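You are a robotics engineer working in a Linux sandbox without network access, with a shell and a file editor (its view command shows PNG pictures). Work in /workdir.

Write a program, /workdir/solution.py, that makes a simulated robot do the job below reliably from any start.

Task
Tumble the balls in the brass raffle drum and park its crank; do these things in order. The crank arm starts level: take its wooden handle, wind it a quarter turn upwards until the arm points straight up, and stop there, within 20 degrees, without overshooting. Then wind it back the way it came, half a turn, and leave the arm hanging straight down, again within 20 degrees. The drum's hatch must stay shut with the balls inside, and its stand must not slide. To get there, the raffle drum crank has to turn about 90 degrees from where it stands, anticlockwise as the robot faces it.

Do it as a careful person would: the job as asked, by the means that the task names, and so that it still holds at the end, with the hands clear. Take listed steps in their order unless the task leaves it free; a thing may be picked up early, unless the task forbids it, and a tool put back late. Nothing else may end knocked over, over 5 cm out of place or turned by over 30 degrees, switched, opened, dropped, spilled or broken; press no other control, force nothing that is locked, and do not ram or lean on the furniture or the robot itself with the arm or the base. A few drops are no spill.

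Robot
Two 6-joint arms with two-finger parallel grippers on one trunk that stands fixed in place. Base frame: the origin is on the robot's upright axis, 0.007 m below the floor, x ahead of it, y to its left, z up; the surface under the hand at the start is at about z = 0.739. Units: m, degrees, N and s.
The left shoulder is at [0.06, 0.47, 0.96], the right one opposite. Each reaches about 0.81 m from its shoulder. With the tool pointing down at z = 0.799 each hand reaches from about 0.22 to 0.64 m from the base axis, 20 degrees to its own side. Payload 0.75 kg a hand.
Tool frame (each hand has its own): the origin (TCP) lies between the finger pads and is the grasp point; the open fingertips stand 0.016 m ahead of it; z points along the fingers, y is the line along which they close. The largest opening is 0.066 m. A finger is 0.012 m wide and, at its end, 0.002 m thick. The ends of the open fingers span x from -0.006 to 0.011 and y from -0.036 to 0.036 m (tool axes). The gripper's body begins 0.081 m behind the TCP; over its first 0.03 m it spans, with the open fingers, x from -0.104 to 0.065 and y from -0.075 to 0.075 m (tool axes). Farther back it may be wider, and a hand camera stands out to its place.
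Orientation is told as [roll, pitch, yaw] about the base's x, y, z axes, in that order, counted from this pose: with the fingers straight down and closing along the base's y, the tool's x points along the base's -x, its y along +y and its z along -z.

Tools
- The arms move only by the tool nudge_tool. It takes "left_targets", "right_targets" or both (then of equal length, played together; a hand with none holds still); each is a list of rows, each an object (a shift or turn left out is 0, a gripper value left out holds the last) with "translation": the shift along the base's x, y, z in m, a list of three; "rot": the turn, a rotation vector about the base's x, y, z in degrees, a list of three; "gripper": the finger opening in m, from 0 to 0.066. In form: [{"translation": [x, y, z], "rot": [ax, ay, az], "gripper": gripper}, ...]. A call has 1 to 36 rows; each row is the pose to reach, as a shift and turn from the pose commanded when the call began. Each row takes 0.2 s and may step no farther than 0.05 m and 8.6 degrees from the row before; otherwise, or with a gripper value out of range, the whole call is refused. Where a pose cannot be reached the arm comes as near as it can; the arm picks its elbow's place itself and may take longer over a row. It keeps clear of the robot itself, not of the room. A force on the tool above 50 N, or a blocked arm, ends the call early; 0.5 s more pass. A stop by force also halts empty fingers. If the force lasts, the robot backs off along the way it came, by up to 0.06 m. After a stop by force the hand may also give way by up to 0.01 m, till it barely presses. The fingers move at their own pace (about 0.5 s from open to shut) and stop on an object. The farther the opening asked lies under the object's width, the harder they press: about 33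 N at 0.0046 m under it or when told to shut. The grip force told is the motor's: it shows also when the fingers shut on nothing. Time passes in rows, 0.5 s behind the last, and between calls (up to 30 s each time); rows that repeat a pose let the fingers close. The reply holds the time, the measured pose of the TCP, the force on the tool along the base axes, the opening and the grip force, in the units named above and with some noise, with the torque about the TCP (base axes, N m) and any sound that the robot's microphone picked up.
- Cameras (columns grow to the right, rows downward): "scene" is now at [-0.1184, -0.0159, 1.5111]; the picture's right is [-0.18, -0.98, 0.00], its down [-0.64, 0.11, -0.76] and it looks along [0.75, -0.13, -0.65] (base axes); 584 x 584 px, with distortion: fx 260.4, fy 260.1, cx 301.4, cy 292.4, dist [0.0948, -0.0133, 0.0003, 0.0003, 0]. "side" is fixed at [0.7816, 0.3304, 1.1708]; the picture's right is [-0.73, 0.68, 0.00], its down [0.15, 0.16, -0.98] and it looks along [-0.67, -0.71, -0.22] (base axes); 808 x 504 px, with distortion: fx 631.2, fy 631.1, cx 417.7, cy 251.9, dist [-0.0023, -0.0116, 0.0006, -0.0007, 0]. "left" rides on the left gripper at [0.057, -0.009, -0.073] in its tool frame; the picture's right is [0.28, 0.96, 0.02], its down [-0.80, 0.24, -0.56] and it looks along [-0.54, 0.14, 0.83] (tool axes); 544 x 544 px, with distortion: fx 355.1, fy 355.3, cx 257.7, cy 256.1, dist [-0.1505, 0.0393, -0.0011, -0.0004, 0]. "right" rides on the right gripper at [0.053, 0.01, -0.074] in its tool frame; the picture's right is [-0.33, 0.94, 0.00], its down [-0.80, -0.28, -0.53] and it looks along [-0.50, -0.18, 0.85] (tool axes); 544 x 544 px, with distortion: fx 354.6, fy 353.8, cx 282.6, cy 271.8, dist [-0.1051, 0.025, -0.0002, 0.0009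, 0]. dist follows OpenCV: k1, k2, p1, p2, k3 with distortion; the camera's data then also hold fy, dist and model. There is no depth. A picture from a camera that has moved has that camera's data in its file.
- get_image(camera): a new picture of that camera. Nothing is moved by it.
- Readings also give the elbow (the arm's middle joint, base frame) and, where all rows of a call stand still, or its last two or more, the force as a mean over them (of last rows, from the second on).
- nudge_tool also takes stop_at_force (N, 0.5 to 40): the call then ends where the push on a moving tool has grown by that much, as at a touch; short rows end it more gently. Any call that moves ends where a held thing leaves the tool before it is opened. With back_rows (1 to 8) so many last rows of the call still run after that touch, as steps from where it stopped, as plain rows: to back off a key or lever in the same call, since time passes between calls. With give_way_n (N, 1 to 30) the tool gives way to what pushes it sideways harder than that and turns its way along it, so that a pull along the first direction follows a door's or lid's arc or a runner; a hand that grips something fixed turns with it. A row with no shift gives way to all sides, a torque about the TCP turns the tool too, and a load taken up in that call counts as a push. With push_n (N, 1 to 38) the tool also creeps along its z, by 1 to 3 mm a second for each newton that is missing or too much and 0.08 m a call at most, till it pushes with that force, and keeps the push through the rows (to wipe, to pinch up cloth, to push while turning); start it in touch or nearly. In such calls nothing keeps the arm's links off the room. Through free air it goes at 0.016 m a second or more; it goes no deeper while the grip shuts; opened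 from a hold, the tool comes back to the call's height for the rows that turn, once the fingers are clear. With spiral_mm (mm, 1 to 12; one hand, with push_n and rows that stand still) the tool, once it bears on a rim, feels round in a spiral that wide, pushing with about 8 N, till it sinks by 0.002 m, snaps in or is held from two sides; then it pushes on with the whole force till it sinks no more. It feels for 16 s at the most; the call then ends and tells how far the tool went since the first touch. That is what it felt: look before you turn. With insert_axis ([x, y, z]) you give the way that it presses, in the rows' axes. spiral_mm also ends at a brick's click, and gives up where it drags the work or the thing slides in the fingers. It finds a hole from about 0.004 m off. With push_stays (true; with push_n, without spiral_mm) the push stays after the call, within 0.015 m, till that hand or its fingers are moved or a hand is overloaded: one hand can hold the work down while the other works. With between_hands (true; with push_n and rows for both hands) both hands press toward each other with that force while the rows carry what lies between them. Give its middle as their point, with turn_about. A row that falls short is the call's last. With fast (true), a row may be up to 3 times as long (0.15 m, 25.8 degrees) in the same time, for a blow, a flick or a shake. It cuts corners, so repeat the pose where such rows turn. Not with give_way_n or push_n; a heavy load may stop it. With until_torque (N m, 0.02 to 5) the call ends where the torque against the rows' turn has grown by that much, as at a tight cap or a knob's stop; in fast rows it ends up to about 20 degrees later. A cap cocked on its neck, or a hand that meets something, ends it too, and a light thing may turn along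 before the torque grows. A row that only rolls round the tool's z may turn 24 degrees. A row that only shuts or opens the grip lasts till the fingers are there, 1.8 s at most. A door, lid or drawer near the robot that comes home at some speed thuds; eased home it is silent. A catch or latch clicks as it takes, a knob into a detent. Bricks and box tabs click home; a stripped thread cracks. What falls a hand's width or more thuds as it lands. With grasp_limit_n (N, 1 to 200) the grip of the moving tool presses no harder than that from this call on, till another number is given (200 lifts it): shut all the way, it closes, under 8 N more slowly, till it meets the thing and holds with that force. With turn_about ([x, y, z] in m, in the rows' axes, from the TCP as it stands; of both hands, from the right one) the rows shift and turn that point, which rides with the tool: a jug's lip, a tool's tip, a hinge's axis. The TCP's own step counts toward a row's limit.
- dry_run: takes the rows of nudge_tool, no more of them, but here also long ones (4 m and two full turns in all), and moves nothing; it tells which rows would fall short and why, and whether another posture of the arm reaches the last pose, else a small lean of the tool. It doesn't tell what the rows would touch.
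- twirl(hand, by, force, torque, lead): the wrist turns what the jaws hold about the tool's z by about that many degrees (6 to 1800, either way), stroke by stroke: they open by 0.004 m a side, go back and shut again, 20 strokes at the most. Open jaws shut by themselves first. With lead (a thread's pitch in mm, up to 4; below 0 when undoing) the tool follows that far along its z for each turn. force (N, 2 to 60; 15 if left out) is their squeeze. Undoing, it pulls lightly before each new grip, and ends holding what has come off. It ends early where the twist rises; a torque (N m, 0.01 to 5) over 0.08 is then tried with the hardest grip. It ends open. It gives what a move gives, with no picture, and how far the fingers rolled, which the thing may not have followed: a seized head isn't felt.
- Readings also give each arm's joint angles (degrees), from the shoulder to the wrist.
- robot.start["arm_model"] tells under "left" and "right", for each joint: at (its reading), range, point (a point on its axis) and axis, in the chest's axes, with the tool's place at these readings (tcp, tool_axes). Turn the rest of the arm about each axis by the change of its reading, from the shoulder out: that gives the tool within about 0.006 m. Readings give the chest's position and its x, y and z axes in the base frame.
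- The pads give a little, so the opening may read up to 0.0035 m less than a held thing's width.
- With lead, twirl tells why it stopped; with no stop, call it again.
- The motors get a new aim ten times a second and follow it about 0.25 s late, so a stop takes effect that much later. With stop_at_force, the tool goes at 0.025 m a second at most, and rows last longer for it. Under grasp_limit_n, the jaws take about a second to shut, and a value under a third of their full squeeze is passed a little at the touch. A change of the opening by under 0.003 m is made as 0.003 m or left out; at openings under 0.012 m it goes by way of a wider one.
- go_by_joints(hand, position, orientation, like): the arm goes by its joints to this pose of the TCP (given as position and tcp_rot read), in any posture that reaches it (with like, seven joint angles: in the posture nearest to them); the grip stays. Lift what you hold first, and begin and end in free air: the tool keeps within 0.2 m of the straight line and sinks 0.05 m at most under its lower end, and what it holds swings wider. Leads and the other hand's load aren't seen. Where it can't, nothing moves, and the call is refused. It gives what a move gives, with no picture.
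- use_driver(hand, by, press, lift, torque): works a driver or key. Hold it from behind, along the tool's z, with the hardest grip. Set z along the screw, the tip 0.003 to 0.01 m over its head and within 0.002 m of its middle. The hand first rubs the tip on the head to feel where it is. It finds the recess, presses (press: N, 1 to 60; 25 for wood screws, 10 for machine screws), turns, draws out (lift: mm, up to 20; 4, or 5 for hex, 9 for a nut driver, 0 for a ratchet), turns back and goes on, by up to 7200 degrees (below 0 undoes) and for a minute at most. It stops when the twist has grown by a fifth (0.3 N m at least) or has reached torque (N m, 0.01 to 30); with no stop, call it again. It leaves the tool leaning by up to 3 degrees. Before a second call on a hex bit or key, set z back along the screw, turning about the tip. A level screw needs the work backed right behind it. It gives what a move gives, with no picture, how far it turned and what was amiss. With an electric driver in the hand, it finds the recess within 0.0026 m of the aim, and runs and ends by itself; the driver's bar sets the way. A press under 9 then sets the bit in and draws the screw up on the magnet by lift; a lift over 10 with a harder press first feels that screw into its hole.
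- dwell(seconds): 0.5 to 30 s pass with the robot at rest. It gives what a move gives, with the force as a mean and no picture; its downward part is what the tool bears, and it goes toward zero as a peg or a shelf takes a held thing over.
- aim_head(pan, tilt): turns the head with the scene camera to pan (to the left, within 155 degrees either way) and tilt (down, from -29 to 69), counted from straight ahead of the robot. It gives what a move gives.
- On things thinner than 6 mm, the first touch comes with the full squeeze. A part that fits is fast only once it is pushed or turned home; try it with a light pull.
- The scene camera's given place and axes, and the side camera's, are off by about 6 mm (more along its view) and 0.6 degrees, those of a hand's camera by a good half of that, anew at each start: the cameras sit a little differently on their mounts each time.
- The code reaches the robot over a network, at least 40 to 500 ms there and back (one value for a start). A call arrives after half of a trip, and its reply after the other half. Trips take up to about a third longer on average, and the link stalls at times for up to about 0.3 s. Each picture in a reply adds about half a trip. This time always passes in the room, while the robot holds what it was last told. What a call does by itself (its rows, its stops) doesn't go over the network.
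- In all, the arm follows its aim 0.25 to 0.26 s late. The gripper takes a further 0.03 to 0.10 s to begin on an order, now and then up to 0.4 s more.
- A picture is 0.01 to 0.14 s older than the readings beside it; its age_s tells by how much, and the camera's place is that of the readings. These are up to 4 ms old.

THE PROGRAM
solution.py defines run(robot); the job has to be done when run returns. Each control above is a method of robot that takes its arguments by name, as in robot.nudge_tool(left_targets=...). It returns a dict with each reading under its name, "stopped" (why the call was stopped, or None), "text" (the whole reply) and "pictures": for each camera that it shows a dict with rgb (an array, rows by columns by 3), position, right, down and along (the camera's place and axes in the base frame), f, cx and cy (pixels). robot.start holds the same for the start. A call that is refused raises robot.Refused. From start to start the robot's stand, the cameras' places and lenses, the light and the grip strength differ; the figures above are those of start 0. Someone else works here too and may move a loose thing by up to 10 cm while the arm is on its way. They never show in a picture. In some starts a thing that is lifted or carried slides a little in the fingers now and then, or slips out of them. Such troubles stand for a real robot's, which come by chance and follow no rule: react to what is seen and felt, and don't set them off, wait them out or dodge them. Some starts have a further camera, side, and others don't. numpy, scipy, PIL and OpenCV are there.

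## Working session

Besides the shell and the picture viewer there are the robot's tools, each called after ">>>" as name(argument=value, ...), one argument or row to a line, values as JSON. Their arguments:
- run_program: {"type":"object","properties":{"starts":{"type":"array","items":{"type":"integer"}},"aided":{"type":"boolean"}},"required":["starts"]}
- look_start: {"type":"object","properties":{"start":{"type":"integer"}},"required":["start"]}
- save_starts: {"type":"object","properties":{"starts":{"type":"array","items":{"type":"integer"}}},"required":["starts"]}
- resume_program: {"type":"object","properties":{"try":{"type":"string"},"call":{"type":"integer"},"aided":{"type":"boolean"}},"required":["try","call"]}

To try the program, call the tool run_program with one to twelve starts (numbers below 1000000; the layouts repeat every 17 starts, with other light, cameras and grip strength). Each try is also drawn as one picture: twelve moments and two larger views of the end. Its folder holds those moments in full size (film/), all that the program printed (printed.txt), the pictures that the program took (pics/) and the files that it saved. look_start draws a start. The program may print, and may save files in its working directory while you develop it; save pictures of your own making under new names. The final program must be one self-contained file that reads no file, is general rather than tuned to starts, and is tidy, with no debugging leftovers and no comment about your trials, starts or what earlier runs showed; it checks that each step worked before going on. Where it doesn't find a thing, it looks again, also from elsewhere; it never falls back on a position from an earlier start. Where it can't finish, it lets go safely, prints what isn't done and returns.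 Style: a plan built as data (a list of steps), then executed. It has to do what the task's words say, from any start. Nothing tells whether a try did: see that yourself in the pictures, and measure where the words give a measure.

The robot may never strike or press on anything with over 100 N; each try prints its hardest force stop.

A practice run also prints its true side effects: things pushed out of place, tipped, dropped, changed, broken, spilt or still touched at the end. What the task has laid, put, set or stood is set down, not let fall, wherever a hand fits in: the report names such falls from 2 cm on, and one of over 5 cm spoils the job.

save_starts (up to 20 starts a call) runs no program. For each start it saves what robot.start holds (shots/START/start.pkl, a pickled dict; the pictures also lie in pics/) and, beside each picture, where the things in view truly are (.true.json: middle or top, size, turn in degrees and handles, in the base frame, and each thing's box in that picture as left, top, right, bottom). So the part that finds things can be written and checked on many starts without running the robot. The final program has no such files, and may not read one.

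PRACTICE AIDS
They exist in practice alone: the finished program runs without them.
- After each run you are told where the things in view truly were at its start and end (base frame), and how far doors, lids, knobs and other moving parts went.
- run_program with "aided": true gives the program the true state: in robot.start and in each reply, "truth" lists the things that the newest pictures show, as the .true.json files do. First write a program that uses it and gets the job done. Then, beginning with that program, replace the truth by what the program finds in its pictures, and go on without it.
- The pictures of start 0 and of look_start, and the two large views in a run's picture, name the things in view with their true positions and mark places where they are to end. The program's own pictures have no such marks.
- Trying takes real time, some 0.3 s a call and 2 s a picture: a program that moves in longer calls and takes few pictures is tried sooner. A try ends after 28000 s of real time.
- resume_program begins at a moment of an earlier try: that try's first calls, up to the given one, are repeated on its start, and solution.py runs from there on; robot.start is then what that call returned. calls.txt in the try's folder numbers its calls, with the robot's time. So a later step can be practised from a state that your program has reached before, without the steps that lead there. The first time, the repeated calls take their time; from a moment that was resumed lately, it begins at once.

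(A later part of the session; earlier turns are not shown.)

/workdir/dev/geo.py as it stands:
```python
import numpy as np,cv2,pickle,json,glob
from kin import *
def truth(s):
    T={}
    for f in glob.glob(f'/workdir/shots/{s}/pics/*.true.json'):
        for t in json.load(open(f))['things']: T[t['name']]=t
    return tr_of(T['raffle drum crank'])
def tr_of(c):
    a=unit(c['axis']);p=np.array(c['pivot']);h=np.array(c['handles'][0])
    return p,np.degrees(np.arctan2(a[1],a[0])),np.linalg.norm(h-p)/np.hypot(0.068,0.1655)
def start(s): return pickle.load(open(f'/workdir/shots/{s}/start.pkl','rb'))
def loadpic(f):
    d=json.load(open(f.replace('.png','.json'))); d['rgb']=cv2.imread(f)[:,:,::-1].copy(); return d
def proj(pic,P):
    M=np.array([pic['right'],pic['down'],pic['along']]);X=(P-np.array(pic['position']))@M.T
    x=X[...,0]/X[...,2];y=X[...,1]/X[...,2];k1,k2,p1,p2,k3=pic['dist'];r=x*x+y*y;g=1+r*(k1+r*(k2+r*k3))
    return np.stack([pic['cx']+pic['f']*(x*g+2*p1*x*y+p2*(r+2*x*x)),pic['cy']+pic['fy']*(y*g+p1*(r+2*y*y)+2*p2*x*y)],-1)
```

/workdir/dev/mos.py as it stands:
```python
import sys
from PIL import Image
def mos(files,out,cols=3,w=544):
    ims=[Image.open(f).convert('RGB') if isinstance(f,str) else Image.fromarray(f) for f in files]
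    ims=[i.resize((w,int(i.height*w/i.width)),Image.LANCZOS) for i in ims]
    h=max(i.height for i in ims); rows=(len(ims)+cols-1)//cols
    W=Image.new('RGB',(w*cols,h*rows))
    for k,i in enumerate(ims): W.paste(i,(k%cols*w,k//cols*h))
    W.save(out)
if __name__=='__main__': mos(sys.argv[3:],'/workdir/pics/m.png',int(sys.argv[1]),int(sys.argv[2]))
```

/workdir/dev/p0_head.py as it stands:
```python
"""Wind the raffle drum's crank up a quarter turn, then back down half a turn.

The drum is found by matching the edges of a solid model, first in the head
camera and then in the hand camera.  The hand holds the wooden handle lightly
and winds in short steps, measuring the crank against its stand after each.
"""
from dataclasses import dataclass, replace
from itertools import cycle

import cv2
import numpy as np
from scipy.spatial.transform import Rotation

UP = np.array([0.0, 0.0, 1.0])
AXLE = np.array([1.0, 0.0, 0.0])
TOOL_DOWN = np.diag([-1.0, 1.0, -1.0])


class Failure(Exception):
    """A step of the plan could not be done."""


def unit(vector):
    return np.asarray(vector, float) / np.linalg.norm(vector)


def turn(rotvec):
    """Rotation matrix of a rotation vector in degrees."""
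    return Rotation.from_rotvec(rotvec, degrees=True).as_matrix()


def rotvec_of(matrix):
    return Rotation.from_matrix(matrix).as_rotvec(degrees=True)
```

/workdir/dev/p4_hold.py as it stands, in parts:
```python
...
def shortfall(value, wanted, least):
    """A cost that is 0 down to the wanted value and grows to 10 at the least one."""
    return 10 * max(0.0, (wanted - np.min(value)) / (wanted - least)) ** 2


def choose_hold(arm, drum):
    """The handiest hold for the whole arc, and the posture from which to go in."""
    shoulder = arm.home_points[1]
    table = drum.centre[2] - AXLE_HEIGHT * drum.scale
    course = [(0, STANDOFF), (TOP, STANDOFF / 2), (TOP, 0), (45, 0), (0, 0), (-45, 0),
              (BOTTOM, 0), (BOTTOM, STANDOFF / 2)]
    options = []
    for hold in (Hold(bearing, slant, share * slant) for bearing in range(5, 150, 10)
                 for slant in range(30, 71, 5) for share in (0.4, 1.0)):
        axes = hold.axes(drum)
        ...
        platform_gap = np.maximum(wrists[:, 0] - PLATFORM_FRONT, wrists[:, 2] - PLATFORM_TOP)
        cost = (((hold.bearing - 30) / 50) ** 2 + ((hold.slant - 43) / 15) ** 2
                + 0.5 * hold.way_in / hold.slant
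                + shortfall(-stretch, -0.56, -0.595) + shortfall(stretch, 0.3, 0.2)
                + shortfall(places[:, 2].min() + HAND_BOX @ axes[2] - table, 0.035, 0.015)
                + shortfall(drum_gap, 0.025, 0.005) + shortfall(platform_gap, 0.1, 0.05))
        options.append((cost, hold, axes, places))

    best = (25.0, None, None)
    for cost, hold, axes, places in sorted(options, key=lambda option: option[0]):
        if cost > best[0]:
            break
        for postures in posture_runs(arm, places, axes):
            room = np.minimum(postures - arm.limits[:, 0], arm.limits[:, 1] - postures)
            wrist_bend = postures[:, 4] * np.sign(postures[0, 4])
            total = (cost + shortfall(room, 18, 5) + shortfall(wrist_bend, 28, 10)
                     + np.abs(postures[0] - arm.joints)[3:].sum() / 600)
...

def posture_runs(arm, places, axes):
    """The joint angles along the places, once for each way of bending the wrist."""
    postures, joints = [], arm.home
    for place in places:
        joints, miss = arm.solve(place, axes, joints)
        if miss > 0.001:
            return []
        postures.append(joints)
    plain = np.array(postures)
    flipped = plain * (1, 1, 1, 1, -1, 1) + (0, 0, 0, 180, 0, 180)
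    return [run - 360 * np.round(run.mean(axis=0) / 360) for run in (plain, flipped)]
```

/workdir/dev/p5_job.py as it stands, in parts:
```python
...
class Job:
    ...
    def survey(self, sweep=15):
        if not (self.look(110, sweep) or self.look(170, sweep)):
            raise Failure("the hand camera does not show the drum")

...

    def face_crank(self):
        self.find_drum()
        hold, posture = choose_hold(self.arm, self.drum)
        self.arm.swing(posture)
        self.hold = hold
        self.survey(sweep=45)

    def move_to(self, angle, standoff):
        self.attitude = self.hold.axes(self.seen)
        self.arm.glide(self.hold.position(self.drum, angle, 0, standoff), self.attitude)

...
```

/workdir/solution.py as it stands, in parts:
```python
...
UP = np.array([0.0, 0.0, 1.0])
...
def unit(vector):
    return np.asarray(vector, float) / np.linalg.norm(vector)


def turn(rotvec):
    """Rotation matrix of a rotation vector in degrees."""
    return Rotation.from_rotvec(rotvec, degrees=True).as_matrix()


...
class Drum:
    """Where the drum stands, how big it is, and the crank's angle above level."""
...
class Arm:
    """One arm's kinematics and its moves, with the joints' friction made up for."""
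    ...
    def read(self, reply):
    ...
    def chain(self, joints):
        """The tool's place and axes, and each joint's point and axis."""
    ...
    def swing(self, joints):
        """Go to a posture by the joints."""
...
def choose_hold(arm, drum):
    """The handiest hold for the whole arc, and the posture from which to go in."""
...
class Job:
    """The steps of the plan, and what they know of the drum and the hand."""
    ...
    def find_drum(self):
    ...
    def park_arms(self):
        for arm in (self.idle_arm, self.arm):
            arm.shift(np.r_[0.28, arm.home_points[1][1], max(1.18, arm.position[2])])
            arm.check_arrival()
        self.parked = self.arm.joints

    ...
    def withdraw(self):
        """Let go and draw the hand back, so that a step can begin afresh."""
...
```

View /workdir/runs/014_start1020/film.png

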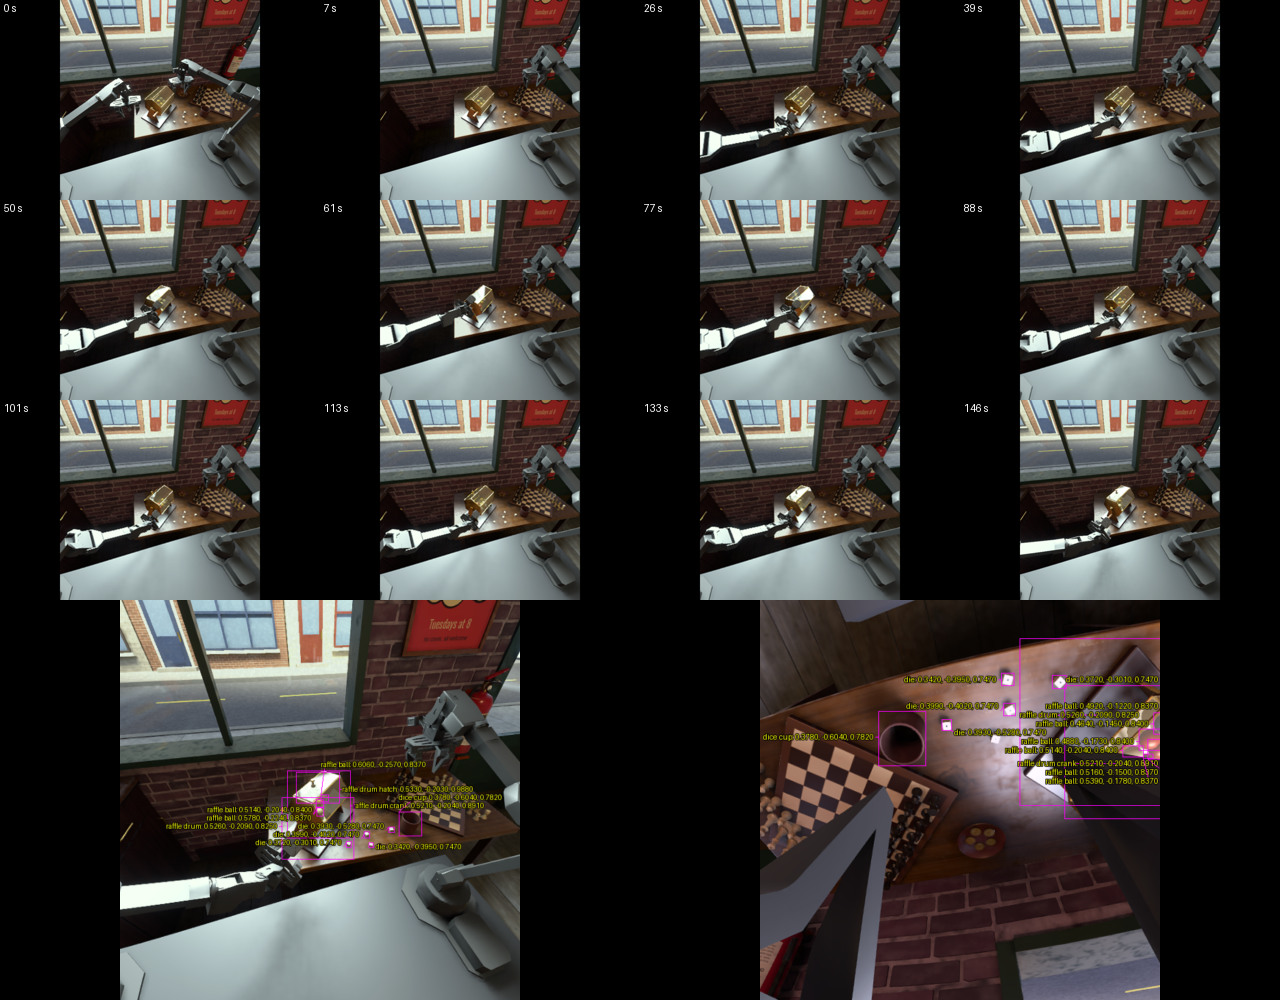

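```bash
cd /workdir/runs; head -14 015_start170015/calls.txt | cut -c1-420; echo; grep -h go_by 014*/calls.txt 015*/calls.txt | cut -c1-330 | head -30
```

```text
1 2.6 s nudge_tool
2 5.6 s nudge_tool
3 7.0 s aim_head
4 7.4 s get_image
5 14.2 s go_by_joints
6 15.7 s aim_head
7 16.1 s get_image
8 23.8 s go_by_joints
9 24.2 s get_image
10 26.8 s nudge_tool
11 27.2 s get_image
12 29.2 s nudge_tool
13 30.8 s nudge_tool
14 32.3 s nudge_tool

5 14.8 s go_by_joints
5 14.6 s go_by_joints
5 10.8 s go_by_joints
5 15.6 s go_by_joints
5 14.2 s go_by_joints
5 14.3 s go_by_joints
5 15.7 s go_by_joints
5 14.3 s go_by_joints
5 14.8 s go_by_joints
5 11.2 s go_by_joints
5 12.1 s go_by_joints
5 13.8 s go_by_joints
5 15.4 s go_by_joints
5 13.9 s go_by_joints
5 13.0 s go_by_joints
5 14.2 s go_by_joints
8 23.8 s go_by_joints
5 17.2 s go_by_joints
5 16.1 s go_by_joints
5 15.0 s go_by_joints
5 14.1 s go_by_joints
5 16.6 s go_by_joints
5 12.8 s go_by_joints
5 15.9 s go_by_joints
5 15.9 s go_by_joints
```

```bash
cd /workdir/dev; cp ../solution.py final_v1.py; ls ../runs/015_start170015/pics | head -12
cat > probe.py <<'E'


def run(robot):
    job=Job(robot); job.park_arms(); print('parked',job.parked, 'limits',job.arm.limits.round().tolist())
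    for k in range(3):
        job.find_drum()
        hold,posture=choose_hold(job.arm,job.drum)
        print(hold,posture.round(),job.arm.chain(posture)[0].round(3))
        try: job.arm.swing(posture); print('ok',job.arm.joints)
        except robot.Refused as e: print('refused',e)
        job.withdraw()
E
cat p?_*.py probe.py > ../solution.py; cat t_swing.py t_plan.py util.py
```

```text
000_left.json
000_left.png
000_right.json
000_right.png
000_scene.json
000_scene.png
000_side.json
000_side.png
005_scene.json
005_scene.png
010_scene.json
010_scene.png
exec(open('t_clear.py').read().split('for s in sorted')[0])
for s in range(17):
    r=Rb();r.start=start(s);arm=Arm(r,'left');p,yaw,k=truth(s);d=Drum(p,turn(UP*yaw),k)
    arm.joints=arm.solve(np.array([.28,.47,1.17]),TOOL_DOWN,arm.joints)[0]
    M=d.place(np.vstack([x.points for x in PARTS]))
    h,q=choose_hold(arm,d);o=[]
    for x in np.linspace(arm.joints,q,11):
        P,rr=body(arm,x);o.append((np.linalg.norm(P[:,None]-M,axis=2).min(1)-rr).min())
    print(s,np.round(np.array(o)*100).astype(int))
from util import *
class Rb: pass
rng=np.random.default_rng(0)
for s in range(17):
    r=Rb();r.start=start(s);arm=Arm(r,'left');p,yaw,k=truth(s);d=Drum(p,turn(UP*yaw),k);t=time.time()
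    arm.joints=arm.solve(np.array([.28,.47,1.17]),TOOL_DOWN,arm.joints)[0]
    h,q=choose_hold(arm,d);Q=[q]
    for a in (0,45,90,0,-45,-90): Q.append(arm.solve(h.position(d,a),h.axes(d),Q[-1])[0])
    Q=np.array(Q)
    tr=np.array([arm.chain(x)[0] for x in np.linspace(arm.joints,q,20)])
    print(s,h.bearing,h.slant,h.way_in,Q.min(0).round().astype(int),Q.max(0).round().astype(int),'roll %.3f'%h.first_roll(d,[90,-90]),'dist %.2f'%np.linalg.norm(tr-h.position(d,0),axis=1).min(),'u %.2f'%((tr-p)@d.axes[:,0]/k).min(),'%.1fs'%(time.time()-t))
import numpy as np,cv2,pickle,json,glob,os,time,sys
for _f in sorted(glob.glob('/workdir/dev/p[0-9]_*.py')): exec(compile(open(_f).read(),_f,'exec'))
from geo import truth,start,loadpic,tr_of
from mos import mos
np.set_printoptions(suppress=True,linewidth=200)
def yaw_of(d): return np.degrees(np.arctan2(d.axes[1,0],d.axes[0,0]))
def overlay(pic,view,d,crop=None,k=1):
    im=pic['rgb'];px=view.outline(d)[2];o=np.zeros(2)
    if crop:
        c=view.project(d.centre-[0,0,.03]);o=c-crop;im=cv2.warpAffine(im,np.array([[k,0,-k*o[0]],[0,k,-k*o[1]]]),(2*crop*k,2*crop*k),flags=cv2.INTER_CUBIC)
    else: im=cv2.warpAffine(im,np.array([[k,0,0],[0,k,0.]]),(im.shape[1]*k,im.shape[0]*k),flags=cv2.INTER_CUBIC)
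    for p in (px-o)*k: cv2.circle(im,tuple((p*16).astype(int)),16,(0,255,0),-1,cv2.LINE_AA,4)
    return im
```

>>> run_program(
  starts=[170015],
  aided=true,
)

```text
start 170015: the program ran to its end; ended at 46 s after 14 calls; force stops 0; side effects: none; picture: runs/016_start170015/film.png
truly, at the start (base frame, m): raffle drum crank middle [0.669, -0.06, 0.909], turned to 89.8 degrees (shut 0.0, open 360.0); black pawn middle [0.585, -0.622, 0.782], turned -170.0 degrees; black rook middle [0.577, -0.577, 0.784], turned -170.0 degrees; white pawn middle [0.582, -0.843, 0.782], turned 6.0 degrees; black pawn middle [0.63, -0.614, 0.782], turned -170.0 degrees; black knight middle [0.623, -0.569, 0.789], turned -170.0 degrees; white rook middle [0.587, -0.889, 0.784], turned 6.0 degrees; white pawn middle [0.628, -0.838, 0.782], turned 6.0 degrees; dice cup middle [0.6, -0.455, 0.794], turned 113.0 degrees; black bishop middle [0.668, -0.561, 0.792], turned -170.0 degrees; black pawn middle [0.676, -0.607, 0.782], turned -170.0 degrees; white knight middle [0.633, -0.884, 0.789], turned 6.0 degrees
truly, at the end (base frame, m): raffle drum crank middle [0.669, -0.06, 0.909], turned to 89.8 degrees (shut 0.0, open 360.0)
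truly, parts that move: raffle drum crank turns from 0 (shut) to 360 (open) degrees: 89.8 at the start, 89.8 to 89.8 on the way, 89.8 at the end; raffle drum hatch turns from 0 (shut) to 115 (open) degrees: 0 at the start, 0 to 0 on the way, 0 at the end
parked [-1.000e-01 -2.020e+01  8.700e+01  3.000e-01  1.142e+02 -1.000e-01] limits [[-175.0, 175.0], [-104.0, 70.0], [2.0, 178.0], [-175.0, 175.0], [-105.0, 126.0], [-175.0, 175.0]]
Hold(bearing=15, slant=50, way_in=20.0) [  45.   24.  125. -146.   51.   82.] [0.48  0.17  0.917]
refused it found no way there; nothing moved
Hold(bearing=15, slant=50, way_in=20.0) [ 44.  23. 125.  32. -50. -97.] [0.482 0.172 0.918]
ok [ 44.2  23.4 124.5  32.5 -49.7 -97. ]
Hold(bearing=15, slant=50, way_in=20.0) [  46.   23.  125. -144.   51.   81.] [0.476 0.168 0.919]
ok [  46.1   23.4  124.4 -143.6   50.6   80.8]
```

```bash
cd /workdir/dev; cp final_v1.py ../solution.py; cat > t_dev.py <<'E'
from util import *
class Rb: pass
def dev(arm,a,b):
    P=np.array([arm.chain(x)[0] for x in np.linspace(a,b,21)]);u=unit(P[-1]-P[0])
    return 'perp %.3f sync %.3f sink %.3f'%(np.linalg.norm(np.cross(P-P[0],u),axis=1).max(),np.linalg.norm(P-np.linspace(P[0],P[-1],21),axis=1).max(),min(P[0,2],P[-1,2])-P[:,2].min())
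r=Rb();r.start=start(15);arm=Arm(r,'left');a=np.array([0,-20.2,87,0,114.2,0])
for q in ([45,24,125,-146,51,82],[44,23,125,32,-50,-97],[46,23,125,-144,51,81]): print(dev(arm,a,np.array(q,float)))
for s in range(17):
    r=Rb();r.start=start(s);arm=Arm(r,'left');p,yaw,k=truth(s);d=Drum(p,turn(UP*yaw),k)
    arm.joints=a
    h,q=choose_hold(arm,d);f=q*(1,1,1,1,-1,1)+(0,0,0,180,0,180);f=(f+180)%360-180
    print(s,h.bearing,h.slant,q.round(),dev(arm,a,q),'| other',f[3:].round(),dev(arm,a,f))
E
OMP_NUM_THREADS=1 python t_dev.py
```

```text
perp 0.179 sync 0.214 sink 0.000
perp 0.077 sync 0.133 sink 0.000
perp 0.177 sync 0.210 sink 0.000
0 55 40 [ 83.  27.  95. -74.  49.  65.] perp 0.160 sync 0.180 sink 0.000 | other [ 106.  -49. -115.] perp 0.211 sync 0.236 sink 0.000
1 25 40 [  65.   16.  118. -110.   49.   65.] perp 0.149 sync 0.176 sink 0.000 | other [  70.  -49. -115.] perp 0.108 sync 0.166 sink 0.000
2 95 40 [  35.   14.  118.   77.   37. -105.] perp 0.056 sync 0.067 sink 0.000 | other [-103.  -37.   75.] perp 0.252 sync 0.267 sink 0.000
3 65 40 [ 75.  26. 102. -79.  37.  77.] perp 0.166 sync 0.184 sink 0.000 | other [ 101.  -37. -103.] perp 0.182 sync 0.207 sink 0.000
4 5 45 [  81.   18.  119. -102.   74.   51.] perp 0.121 sync 0.150 sink 0.000 | other [  78.  -74. -129.] perp 0.154 sync 0.221 sink 0.000
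5 75 40 [  -9.   -8.  122.   59.   44. -105.] perp 0.040 sync 0.046 sink 0.000 | other [-121.  -44.   75.] perp 0.231 sync 0.231 sink 0.000
6 35 40 [ -26.    5.  119. -101.  -67.   -1.] perp 0.227 sync 0.237 sink 0.000 | other [ 79.  67. 179.] perp 0.060 sync 0.060 sink 0.000
7 65 40 [ 79.  29.  89. -65.  54.  69.] perp 0.146 sync 0.162 sink 0.000 | other [ 115.  -54. -111.] perp 0.234 sync 0.255 sink 0.000
8 55 40 [ 16.  25. 108. -87. -37.  17.] perp 0.227 sync 0.228 sink 0.000 | other [  93.   37. -163.] perp 0.072 sync 0.078 sink 0.000
9 55 35 [ -26.  -15.  134. -104.  -50.   33.] perp 0.214 sync 0.216 sink 0.000 | other [  76.   50. -147.] perp 0.064 sync 0.064 sink 0.000
10 35 35 [ 72.  25.  96. -87.  56.  55.] perp 0.141 sync 0.161 sink 0.000 | other [  93.  -56. -125.] perp 0.167 sync 0.211 sink 0.000
11 5 50 [  6.  26. 106. -57. -54. -48.] perp 0.180 sync 0.189 sink 0.000 | other [123.  54. 132.] perp 0.104 sync 0.106 sink 0.000
12 5 55 [  50.   24.  118. -150.   51.   75.] perp 0.190 sync 0.235 sink 0.000 | other [  30.  -51. -105.] perp 0.095 sync 0.137 sink 0.000
13 5 60 [-47.  32.  94. -91. -85. -34.] perp 0.191 sync 0.249 sink 0.000 | other [ 89.  85. 146.] perp 0.090 sync 0.096 sink 0.000
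14 95 40 [ -47.    2.  135.   52.   70. -129.] perp 0.029 sync 0.033 sink 0.000 | other [-128.  -70.   51.] perp 0.289 sync 0.289 sink 0.000
15 15 50 [  47.   23.  125. -143.   51.   81.] perp 0.175 sync 0.209 sink 0.000 | other [ 37. -51. -99.] perp 0.080 sync 0.138 sink 0.000
16 35 40 [ 10.  27. 111. -67. -42. -20.] perp 0.197 sync 0.198 sink 0.000 | other [113.  42. 160.] perp 0.099 sync 0.101 sink 0.000
```

```bash
cd /workdir/dev; python - <<'E'
s=open('p4_hold.py').read()
s=s.replace('''def choose_hold(arm, drum):
    """The handiest hold for the whole arc, and the posture from which to go in."""''','''def choose_holds(arm, drum):
    """Holds that serve the whole arc, handiest first, each with a posture to go in from."""''')
old=s[s.index("    best = (25.0, None, None)"):s.index("def posture_runs")]
new='''    best, bar = [], 25.0
    for cost, hold, axes, places in sorted(options, key=lambda option: option[0]):
        if cost > bar:
            break
        for postures in posture_runs(arm, places, axes):
            room = np.minimum(postures - arm.limits[:, 0], arm.limits[:, 1] - postures)
            wrist_bend = postures[:, 4] * np.sign(postures[0, 4])
            total = (cost + shortfall(room, 18, 5) + shortfall(wrist_bend, 28, 10)
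                     + np.abs(postures[0] - arm.joints)[3:].sum() / 600)
            if total < bar:
                best.append((total, hold, postures[0]))
                bar = min(bar, total + 2)
    return [option[1:] for option in sorted(best, key=lambda option: option[0])[:12]]


'''
open('p4_hold.py','w').write(s.replace(old,new))
s=open('p5_job.py').read()
old=s[s.index("    def face_crank"):s.index("    def move_to")]
new='''    def swing_in(self):
        """Bring the hand before the crank in the handiest hold that the robot accepts."""
        for hold, posture in choose_holds(self.arm, self.drum):
            with suppress(self.robot.Refused):
                self.arm.swing(posture)
                return hold
        raise Failure("the crank's arc is out of the arm's reach")

    def face_crank(self):
        self.find_drum()
        self.hold = self.swing_in()
        self.survey(sweep=45)

'''
open('p5_job.py','w').write(s.replace(old,new))
s=open('p0_head.py').read()
open('p0_head.py','w').write(s.replace("from dataclasses","from contextlib import suppress\nfrom dataclasses"))
E
cat > t_dev.py <<'E'
from util import *
class Rb: pass
a=np.array([0,-20.2,87,0,114.2,0])
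for s in range(17):
    r=Rb();r.start=start(s);arm=Arm(r,'left');p,yaw,k=truth(s);d=Drum(p,turn(UP*yaw),k)
    arm.joints=a;t=time.time();o=choose_holds(arm,d)
    print(s,len(o),'%.1fs'%(time.time()-t),[(h.bearing,h.slant,int(q[3])) for h,q in o[:6]])
E
OMP_NUM_THREADS=1 python t_dev.py; cat p?_*.py > ../solution.py; cd ..; python - <<'E'
import ast,re
src=open('solution.py').read();t=ast.parse(src)
names=[n.name for n in ast.walk(t) if isinstance(n,(ast.FunctionDef,ast.ClassDef))]+[x.id for n in t.body if isinstance(n,ast.Assign) for x in ast.walk(n.targets[0]) if isinstance(x,ast.Name)]
print('unused:',[n for n in names if len(re.findall(r'\b'+n+r'\b',src))<2], len(src.splitlines()), max(map(len,src.splitlines())))
print([s%17 for s in [200003,210004,220005,230006,240007,250008,260009,270010,280011,290012,300013,310014,320015,330016,340017,350018,360019]])
E
```

```text
0 12 0.3s [(55, 40, -74), (65, 40, -70), (55, 40, -65), (55, 40, 105), (55, 35, -84), (65, 40, -59)]
1 12 0.5s [(25, 40, -110), (35, 40, -104), (25, 40, 69), (35, 40, 75), (25, 40, -99), (35, 40, -91)]
2 12 0.4s [(95, 40, 77), (95, 40, -102), (95, 40, 64), (85, 30, -70), (95, 35, 89), (95, 35, -90)]
3 12 0.3s [(65, 40, -78), (65, 40, 101), (65, 40, -65), (65, 40, 114), (55, 40, -80), (55, 40, -70)]
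4 12 0.5s [(5, 45, -102), (25, 40, -97), (35, 40, -90), (25, 35, -105), (35, 35, -100), (15, 40, -102)]
5 12 0.4s [(75, 40, 58), (75, 35, 68), (75, 35, -111), (75, 40, -121), (65, 30, 84), (65, 30, -95)]
6 12 0.4s [(35, 40, -101), (25, 40, -92), (35, 35, -101), (25, 35, -94), (15, 40, -84), (45, 40, -109)]
7 12 0.3s [(65, 40, -64), (65, 35, -73), (65, 40, -57), (75, 40, -62), (65, 40, 115), (55, 35, -74)]
8 12 0.4s [(55, 40, -87), (45, 40, -68), (35, 40, -51), (45, 40, -66), (55, 40, -91), (55, 40, 88)]
9 12 0.3s [(55, 35, -103), (65, 35, 68), (65, 40, 61), (65, 35, -111), (55, 35, -110), (65, 40, -118)]
10 12 0.4s [(35, 35, -86), (45, 35, -81), (25, 35, -91), (55, 35, -76), (35, 35, -80), (35, 35, 93)]
11 10 0.2s [(5, 50, -57), (5, 50, -47), (5, 50, 122), (5, 55, -48), (5, 55, 131), (5, 50, 132)]
12 12 0.4s [(5, 55, -150), (5, 55, 29), (5, 55, -135), (5, 55, 44), (45, 30, -68), (5, 30, -25)]
13 4 0.2s [(5, 60, -91), (5, 55, -94), (5, 60, -91), (5, 55, 85)]
14 12 0.3s [(95, 40, 51), (105, 40, 48), (95, 40, -128), (95, 40, 52), (105, 40, 49), (105, 40, -131)]
15 12 0.5s [(15, 50, -142), (15, 50, 37), (15, 50, -127), (85, 35, 76), (15, 50, 52), (85, 35, -103)]
16 8 0.4s [(35, 40, -66), (45, 40, -83), (35, 40, -61), (45, 40, -82), (25, 40, -53), (25, 40, -45)]
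unused: [] 854 100
[15, 3, 8, 13, 1, 6, 11, 16, 4, 9, 14, 2, 7, 12, 0, 5, 10]
```

>>> run_program(
  starts=[170015,200003,210004,220005,230006,240007,250008,260009],
)

```text
start 170015: the program ran to its end; ended at 150 s after 105 calls; force stops 0; side effects: none; picture: runs/017_start170015/film.png
truly, at the start (base frame, m): raffle drum crank middle [0.669, -0.06, 0.909], turned to 89.8 degrees (shut 0.0, open 360.0); black pawn middle [0.585, -0.622, 0.782], turned -170.0 degrees; black rook middle [0.577, -0.577, 0.784], turned -170.0 degrees; white pawn middle [0.582, -0.843, 0.782], turned 6.0 degrees; black pawn middle [0.63, -0.614, 0.782], turned -170.0 degrees; black knight middle [0.623, -0.569, 0.789], turned -170.0 degrees; white rook middle [0.587, -0.889, 0.784], turned 6.0 degrees; white pawn middle [0.628, -0.838, 0.782], turned 6.0 degrees; dice cup middle [0.6, -0.455, 0.794], turned 113.0 degrees; black bishop middle [0.668, -0.561, 0.792], turned -170.0 degrees; black pawn middle [0.676, -0.607, 0.782], turned -170.0 degrees; white knight middle [0.633, -0.884, 0.789], turned 6.0 degrees
truly, at the end (base frame, m): raffle drum crank middle [0.678, -0.056, 0.898], turned to 5.5 degrees (shut 0.0, open 360.0); raffle ball middle [0.688, 0.002, 0.842], turned 41.0 degrees; raffle ball middle [0.701, -0.03, 0.842], turned -127.0 degrees; raffle drum hatch middle [0.691, -0.059, 0.995], turned to -0.0 degrees (shut 0.0, open 115.0); raffle ball middle [0.714, -0.061, 0.842], turned -153.0 degrees; raffle drum middle [0.682, -0.062, 0.832], turned 112.0 degrees; die middle [0.489, -0.151, 0.753], turned -177.0 degrees; raffle ball middle [0.737, -0.076, 0.863], turned 109.0 degrees; raffle ball middle [0.732, -0.103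, 0.842], turned 50.0 degrees; raffle ball middle [0.744, -0.134, 0.842], turned -180.0 degrees; raffle ball middle [0.762, -0.126, 0.87], turned -20.0 degrees; die middle [0.563, -0.203, 0.753], turned -159.0 degrees
truly, parts that move: raffle drum crank turns from 0 (shut) to 360 (open) degrees: 89.8 at the start, 5.5 to 177.8 on the way, 5.5 at the end; raffle drum hatch turns from 0 (shut) to 115 (open) degrees: 0 at the start, 0 to 0.2 on the way, -0 at the end
Done: the crank hangs 6 degrees from straight down.

start 200003: the program ran to its end; ended at 108 s after 106 calls; force stops 0; side effects: none; picture: runs/017_start200003/film.png
truly, at the start (base frame, m): raffle drum crank middle [0.669, -0.06, 0.909], turned to 89.8 degrees (shut 0.0, open 360.0); die middle [0.489, -0.151, 0.753], turned -177.0 degrees; die middle [0.491, -0.262, 0.753], turned 148.0 degrees; die middle [0.563, -0.203, 0.753], turned -159.0 degrees; raffle ball middle [0.654, 0.002, 0.836], turned 112.0 degrees
truly, at the end (base frame, m): raffle drum crank middle [0.678, -0.056, 0.898], turned to 5.9 degrees (shut 0.0, open 360.0); raffle ball middle [0.691, -0.006, 0.842], turned -161.0 degrees; raffle ball middle [0.714, -0.016, 0.865], turned 48.0 degrees; raffle drum hatch middle [0.691, -0.058, 0.995], turned to -0.0 degrees (shut 0.0, open 115.0); raffle ball middle [0.705, -0.04, 0.842], turned -121.0 degrees; raffle drum middle [0.682, -0.062, 0.832], turned 112.0 degrees; raffle ball middle [0.718, -0.071, 0.842], turned -10.0 degrees; die middle [0.489, -0.151, 0.753], turned -177.0 degrees; raffle ball middle [0.731, -0.103, 0.842], turned 55.0 degrees; raffle ball middle [0.753, -0.112, 0.866], turned -8.0 degrees; raffle ball middle [0.744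, -0.134, 0.842], turned 122.0 degrees; die middle [0.563, -0.203, 0.753], turned -159.0 degrees
truly, parts that move: raffle drum crank turns from 0 (shut) to 360 (open) degrees: 89.8 at the start, 5.9 to 177.7 on the way, 5.9 at the end; raffle drum hatch turns from 0 (shut) to 115 (open) degrees: 0 at the start, 0 to 0.1 on the way, -0 at the end
Done: the crank hangs 6 degrees from straight down.

start 210004: the program ran to its end; ended at 124 s after 120 calls; force stops 0; side effects: none; picture: runs/017_start210004/film.png
truly, at the start (base frame, m): raffle drum crank middle [0.558, -0.174, 0.869], turned to 89.8 degrees (shut 0.0, open 360.0); raffle ball middle [0.525, -0.122, 0.798], turned 133.0 degrees; raffle ball middle [0.547, -0.102, 0.815], turned 133.0 degrees; raffle ball middle [0.556, -0.155, 0.798], turned 133.0 degrees; raffle ball middle [0.577, -0.135, 0.815], turned 133.0 degrees; raffle drum hatch middle [0.633, -0.114, 0.868], turned to 0.0 degrees (shut 0.0, open 115.0); raffle ball middle [0.586, -0.188, 0.798], turned 133.0 degrees; die middle [0.403, -0.316, 0.718], turned -165.0 degrees; raffle ball middle [0.608, -0.168, 0.815], turned 133.0 degrees
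truly, at the end (base frame, m): raffle drum crank middle [0.567, -0.167, 0.858], turned to 5.5 degrees (shut 0.0, open 360.0); raffle ball middle [0.535, -0.087, 0.804], turned 49.0 degrees; raffle ball middle [0.56, -0.09, 0.826], turned 151.0 degrees; raffle ball middle [0.561, -0.116, 0.804], turned 39.0 degrees; raffle drum hatch middle [0.579, -0.165, 0.952], turned to -0.0 degrees (shut 0.0, open 115.0); raffle ball middle [0.584, -0.141, 0.804], turned 127.0 degrees; raffle ball middle [0.607, -0.166, 0.804], turned -47.0 degrees; raffle drum middle [0.572, -0.171, 0.794], turned 132.0 degrees; die middle [0.403, -0.316, 0.718], turned -165.0 degrees; raffle ball middle [0.63, -0.19, 0.804], turned 51.0 degrees; raffle ball middle [0.667, -0.202, 0.831], turned 20.0 degrees; raffle ball middle [0.652, -0.215, 0.804], turned -153.0 degrees; die middle [0.405, -0.367, 0.718], turned 108.0 degrees; die middle [0.499, -0.367, 0.718], turned -156.0 degrees
truly, parts that move: raffle drum crank turns from 0 (shut) to 360 (open) degrees: 89.8 at the start, 5.5 to 174.7 on the way, 5.5 at the end; raffle drum hatch turns from 0 (shut) to 115 (open) degrees: 0 at the start, 0 to 0.2 on the way, -0 at the end
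Done: the crank hangs 6 degrees from straight down.

start 220005: the program ran to its end; ended at 136 s after 112 calls; force stops 0; side effects: none; picture: runs/017_start220005/film.png
truly, at the start (base frame, m): raffle drum crank middle [0.615, -0.069, 0.868], turned to 89.8 degrees (shut 0.0, open 360.0); black pawn middle [0.515, -0.642, 0.745], turned 168.0 degrees; black rook middle [0.524, -0.601, 0.745], turned 168.0 degrees; black pawn middle [0.556, -0.651, 0.745], turned 168.0 degrees; white pawn middle [0.471, -0.846, 0.745], turned -12.0 degrees; black knight middle [0.565, -0.61, 0.749], turned 168.0 degrees; white pawn middle [0.512, -0.855, 0.745], turned -12.0 degrees; black pawn middle [0.597, -0.659, 0.745], turned 168.0 degrees; black bishop middle [0.605, -0.619, 0.751], turned 168.0 degrees; dice cup middle [0.539, -0.47, 0.752], turned 45.0 degrees; white pawn middle [0.553, -0.864, 0.745], turned -12.0 degrees; black pawn middle [0.638, -0.668, 0.745], turned 168.0 degrees; black king middle [0.646, -0.627, 0.76], turned 168.0 degrees; white rook middle [0.508, -0.936, 0.745], turned 2.0 degrees; die middle [0.439, -0.409, 0.718], turned 124.0 degrees; white pawn middle [0.594, -0.872, 0.745], turned -12.0 degrees
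truly, at the end (base frame, m): raffle drum crank middle [0.624, -0.068, 0.857], turned to 5.9 degrees (shut 0.0, open 360.0); raffle ball middle [0.66, 0.015, 0.819], turned -165.0 degrees; raffle ball middle [0.651, -0.016, 0.804], turned 13.0 degrees; raffle ball middle [0.67, -0.033, 0.829], turned 152.0 degrees; raffle ball middle [0.653, -0.052, 0.804], turned -12.0 degrees; raffle drum hatch middle [0.636, -0.074, 0.952], turned to -0.0 degrees (shut 0.0, open 115.0); raffle ball middle [0.656, -0.088, 0.804], turned -38.0 degrees; raffle drum middle [0.626, -0.074, 0.793], turned 94.0 degrees; raffle ball middle [0.678, -0.119, 0.833], turned 27.0 degrees; raffle ball middle [0.658, -0.123, 0.804], turned -10.0 degrees; raffle ball middle [0.66, -0.159, 0.804], turned 70.0 degrees
truly, parts that move: raffle drum crank turns from 0 (shut) to 360 (open) degrees: 89.8 at the start, 5.8 to 176 on the way, 5.9 at the end; raffle drum hatch turns from 0 (shut) to 115 (open) degrees: 0 at the start, 0 to 0.2 on the way, -0 at the end
Done: the crank hangs 6 degrees from straight down.

start 230006: the program ran to its end; ended at 129 s after 106 calls; force stops 0; side effects: none; picture: runs/017_start230006/film.png
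truly, at the start (base frame, m): raffle drum crank middle [0.656, 0.419, 0.978], turned to 89.7 degrees (shut 0.0, open 360.0); raffle ball middle [0.654, 0.336, 0.902], turned 81.0 degrees; raffle ball middle [0.664, 0.385, 0.901], turned 81.0 degrees; raffle ball middle [0.671, 0.435, 0.901], turned 81.0 degrees; raffle ball middle [0.691, 0.33, 0.921], turned 81.0 degrees; raffle ball middle [0.7, 0.379, 0.922], turned 81.0 degrees; raffle ball middle [0.68, 0.485, 0.901], turned 81.0 degrees; raffle ball middle [0.707, 0.429, 0.922], turned 81.0 degrees
truly, at the end (base frame, m): raffle drum crank middle [0.668, 0.417, 0.966], turned to 4.2 degrees (shut 0.0, open 360.0); raffle ball middle [0.716, 0.499, 0.908], turned 111.0 degrees; raffle ball middle [0.716, 0.458, 0.918], turned 135.0 degrees; raffle drum hatch middle [0.676, 0.409, 1.072], turned to -0.0 degrees (shut 0.0, open 115.0); raffle ball middle [0.703, 0.42, 0.908], turned 2.0 degrees; raffle ball middle [0.727, 0.426, 0.942], turned 101.0 degrees; raffle drum middle [0.667, 0.41, 0.894], turned 81.0 degrees; raffle ball middle [0.712, 0.384, 0.929], turned -163.0 degrees; raffle ball middle [0.691, 0.354, 0.908], turned 91.0 degrees; raffle ball middle [0.714, 0.344, 0.942], turned -71.0 degrees; raffle ball middle [0.718, 0.305, 0.957], turned 126.0 degrees
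truly, parts that move: raffle drum crank turns from 0 (shut) to 360 (open) degrees: 89.7 at the start, 4.2 to 174.5 on the way, 4.2 at the end; raffle drum hatch turns from 0 (shut) to 115 (open) degrees: 0 at the start, 0 to 0.2 on the way, -0 at the end
Done: the crank hangs 5 degrees from straight down.

start 240007: the program ran to its end; ended at 137 s after 116 calls; force stops 0; side effects: none; picture: runs/017_start240007/film.png
truly, at the start (base frame, m): raffle drum crank middle [0.633, -0.105, 0.952], turned to 89.8 degrees (shut 0.0, open 360.0); black rook middle [0.436, -0.758, 0.818], turned -152.0 degrees; black knight middle [0.474, -0.737, 0.823], turned -152.0 degrees; black pawn middle [0.456, -0.796, 0.815], turned -152.0 degrees; black bishop middle [0.513, -0.717, 0.827], turned -152.0 degrees; black pawn middle [0.494, -0.776, 0.815], turned -152.0 degrees; dice cup middle [0.517, -0.53, 0.823], turned 139.0 degrees; black king middle [0.551, -0.697, 0.834], turned -152.0 degrees; die middle [0.442, -0.462, 0.787], turned 98.0 degrees; black pawn middle [0.533, -0.756, 0.815], turned -152.0 degrees
truly, at the end (base frame, m): raffle drum crank middle [0.644, -0.1, 0.94], turned to 3.7 degrees (shut 0.0, open 360.0); raffle ball middle [0.638, 0.003, 0.908], turned -125.0 degrees; raffle ball middle [0.658, -0.048, 0.889], turned 15.0 degrees; raffle drum hatch middle [0.655, -0.101, 1.043], turned to -0.0 degrees (shut 0.0, open 115.0); raffle ball middle [0.673, -0.08, 0.882], turned 124.0 degrees; raffle drum middle [0.649, -0.105, 0.87], turned 124.0 degrees; raffle ball middle [0.694, -0.111, 0.882], turned -65.0 degrees; raffle ball middle [0.719, -0.116, 0.908], turned 44.0 degrees; raffle ball middle [0.715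, -0.141, 0.882], turned -148.0 degrees; die middle [0.442, -0.462, 0.787], turned 98.0 degrees; dice cup middle [0.517, -0.53, 0.823], turned 139.0 degrees; raffle ball middle [0.742, -0.157, 0.901], turned 0.0 degrees; die middle [0.421, -0.31, 0.787], turned 160.0 degrees
truly, parts that move: raffle drum crank turns from 0 (shut) to 360 (open) degrees: 89.8 at the start, 3.7 to 175.7 on the way, 3.7 at the end; raffle drum hatch turns from 0 (shut) to 115 (open) degrees: 0 at the start, 0 to 0.2 on the way, -0 at the end
Done: the crank hangs 4 degrees from straight down.

start 250008: the program ran to its end; ended at 156 s after 106 calls; force stops 0; side effects: none; picture: runs/017_start250008/film.png
truly, at the start (base frame, m): raffle drum crank middle [0.598, 0.186, 0.992], turned to 89.8 degrees (shut 0.0, open 360.0); raffle ball middle [0.603, 0.256, 0.912], turned 96.0 degrees; raffle ball middle [0.636, 0.259, 0.93], turned 96.0 degrees; raffle ball middle [0.608, 0.205, 0.912], turned 96.0 degrees
truly, at the end (base frame, m): raffle drum crank middle [0.609, 0.187, 0.98], turned to 5.0 degrees (shut 0.0, open 360.0); raffle ball middle [0.635, 0.28, 0.919], turned 40.0 degrees; raffle ball middle [0.656, 0.284, 0.949], turned 29.0 degrees; raffle ball middle [0.656, 0.247, 0.943], turned 55.0 degrees; raffle ball middle [0.641, 0.224, 0.919], turned 66.0 degrees; raffle drum hatch middle [0.621, 0.181, 1.087], turned to -0.0 degrees (shut 0.0, open 115.0); raffle ball middle [0.645, 0.187, 0.919], turned 123.0 degrees; raffle drum middle [0.611, 0.18, 0.907], turned 96.0 degrees; raffle ball middle [0.658, 0.155, 0.933], turned -26.0 degrees; raffle ball middle [0.651, 0.122, 0.919], turned -155.0 degrees; raffle ball middle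 [0.655, 0.085, 0.919], turned 18.0 degrees
truly, parts that move: raffle drum crank turns from 0 (shut) to 360 (open) degrees: 89.8 at the start, 5 to 176.7 on the way, 5 at the end; raffle drum hatch turns from 0 (shut) to 115 (open) degrees: 0 at the start, 0 to 0.1 on the way, -0 at the end
Done: the crank hangs 5 degrees from straight down.

start 260009: the program ran to its end; ended at 108 s after 108 calls; force stops 0; side effects: none; picture: runs/017_start260009/film.png
truly, at the start (base frame, m): raffle drum crank middle [0.656, -0.029, 0.983], turned to 89.8 degrees (shut 0.0, open 360.0); dice cup middle [0.505, -0.508, 0.849], turned 37.0 degrees; die middle [0.543, -0.416, 0.812], turned 45.0 degrees; die middle [0.491, -0.309, 0.812], turned -172.0 degrees; die middle [0.482, -0.259, 0.812], turned -161.0 degrees; black rook middle [0.562, -0.638, 0.846], turned 176.0 degrees
truly, at the end (base frame, m): raffle drum crank middle [0.667, -0.03, 0.97], turned to 4.1 degrees (shut 0.0, open 360.0); raffle ball middle [0.715, 0.055, 0.911], turned 166.0 degrees; raffle ball middle [0.709, 0.015, 0.911], turned 68.0 degrees; raffle ball middle [0.725, -0.008, 0.94], turned -134.0 degrees; raffle ball middle [0.703, -0.025, 0.911], turned 56.0 degrees; raffle drum hatch middle [0.675, -0.038, 1.078], turned to -0.0 degrees (shut 0.0, open 115.0); raffle drum middle [0.666, -0.037, 0.898], turned 82.0 degrees; raffle ball middle [0.697, -0.065, 0.911], turned 29.0 degrees; raffle ball middle [0.714, -0.087, 0.94], turned 1.0 degrees; dice cup middle [0.505, -0.508, 0.849], turned 37.0 degrees; raffle ball middle [0.692, -0.105, 0.911], turned -102.0 degrees; raffle ball middle [0.698, -0.141, 0.928], turned -77.0 degrees; die middle [0.491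, -0.309, 0.812], turned -172.0 degrees
truly, parts that move: raffle drum crank turns from 0 (shut) to 360 (open) degrees: 89.8 at the start, 4.1 to 174.8 on the way, 4.1 at the end; raffle drum hatch turns from 0 (shut) to 115 (open) degrees: 0 at the start, 0 to 0.2 on the way, -0 at the end
Done: the crank hangs 4 degrees from straight down.
```

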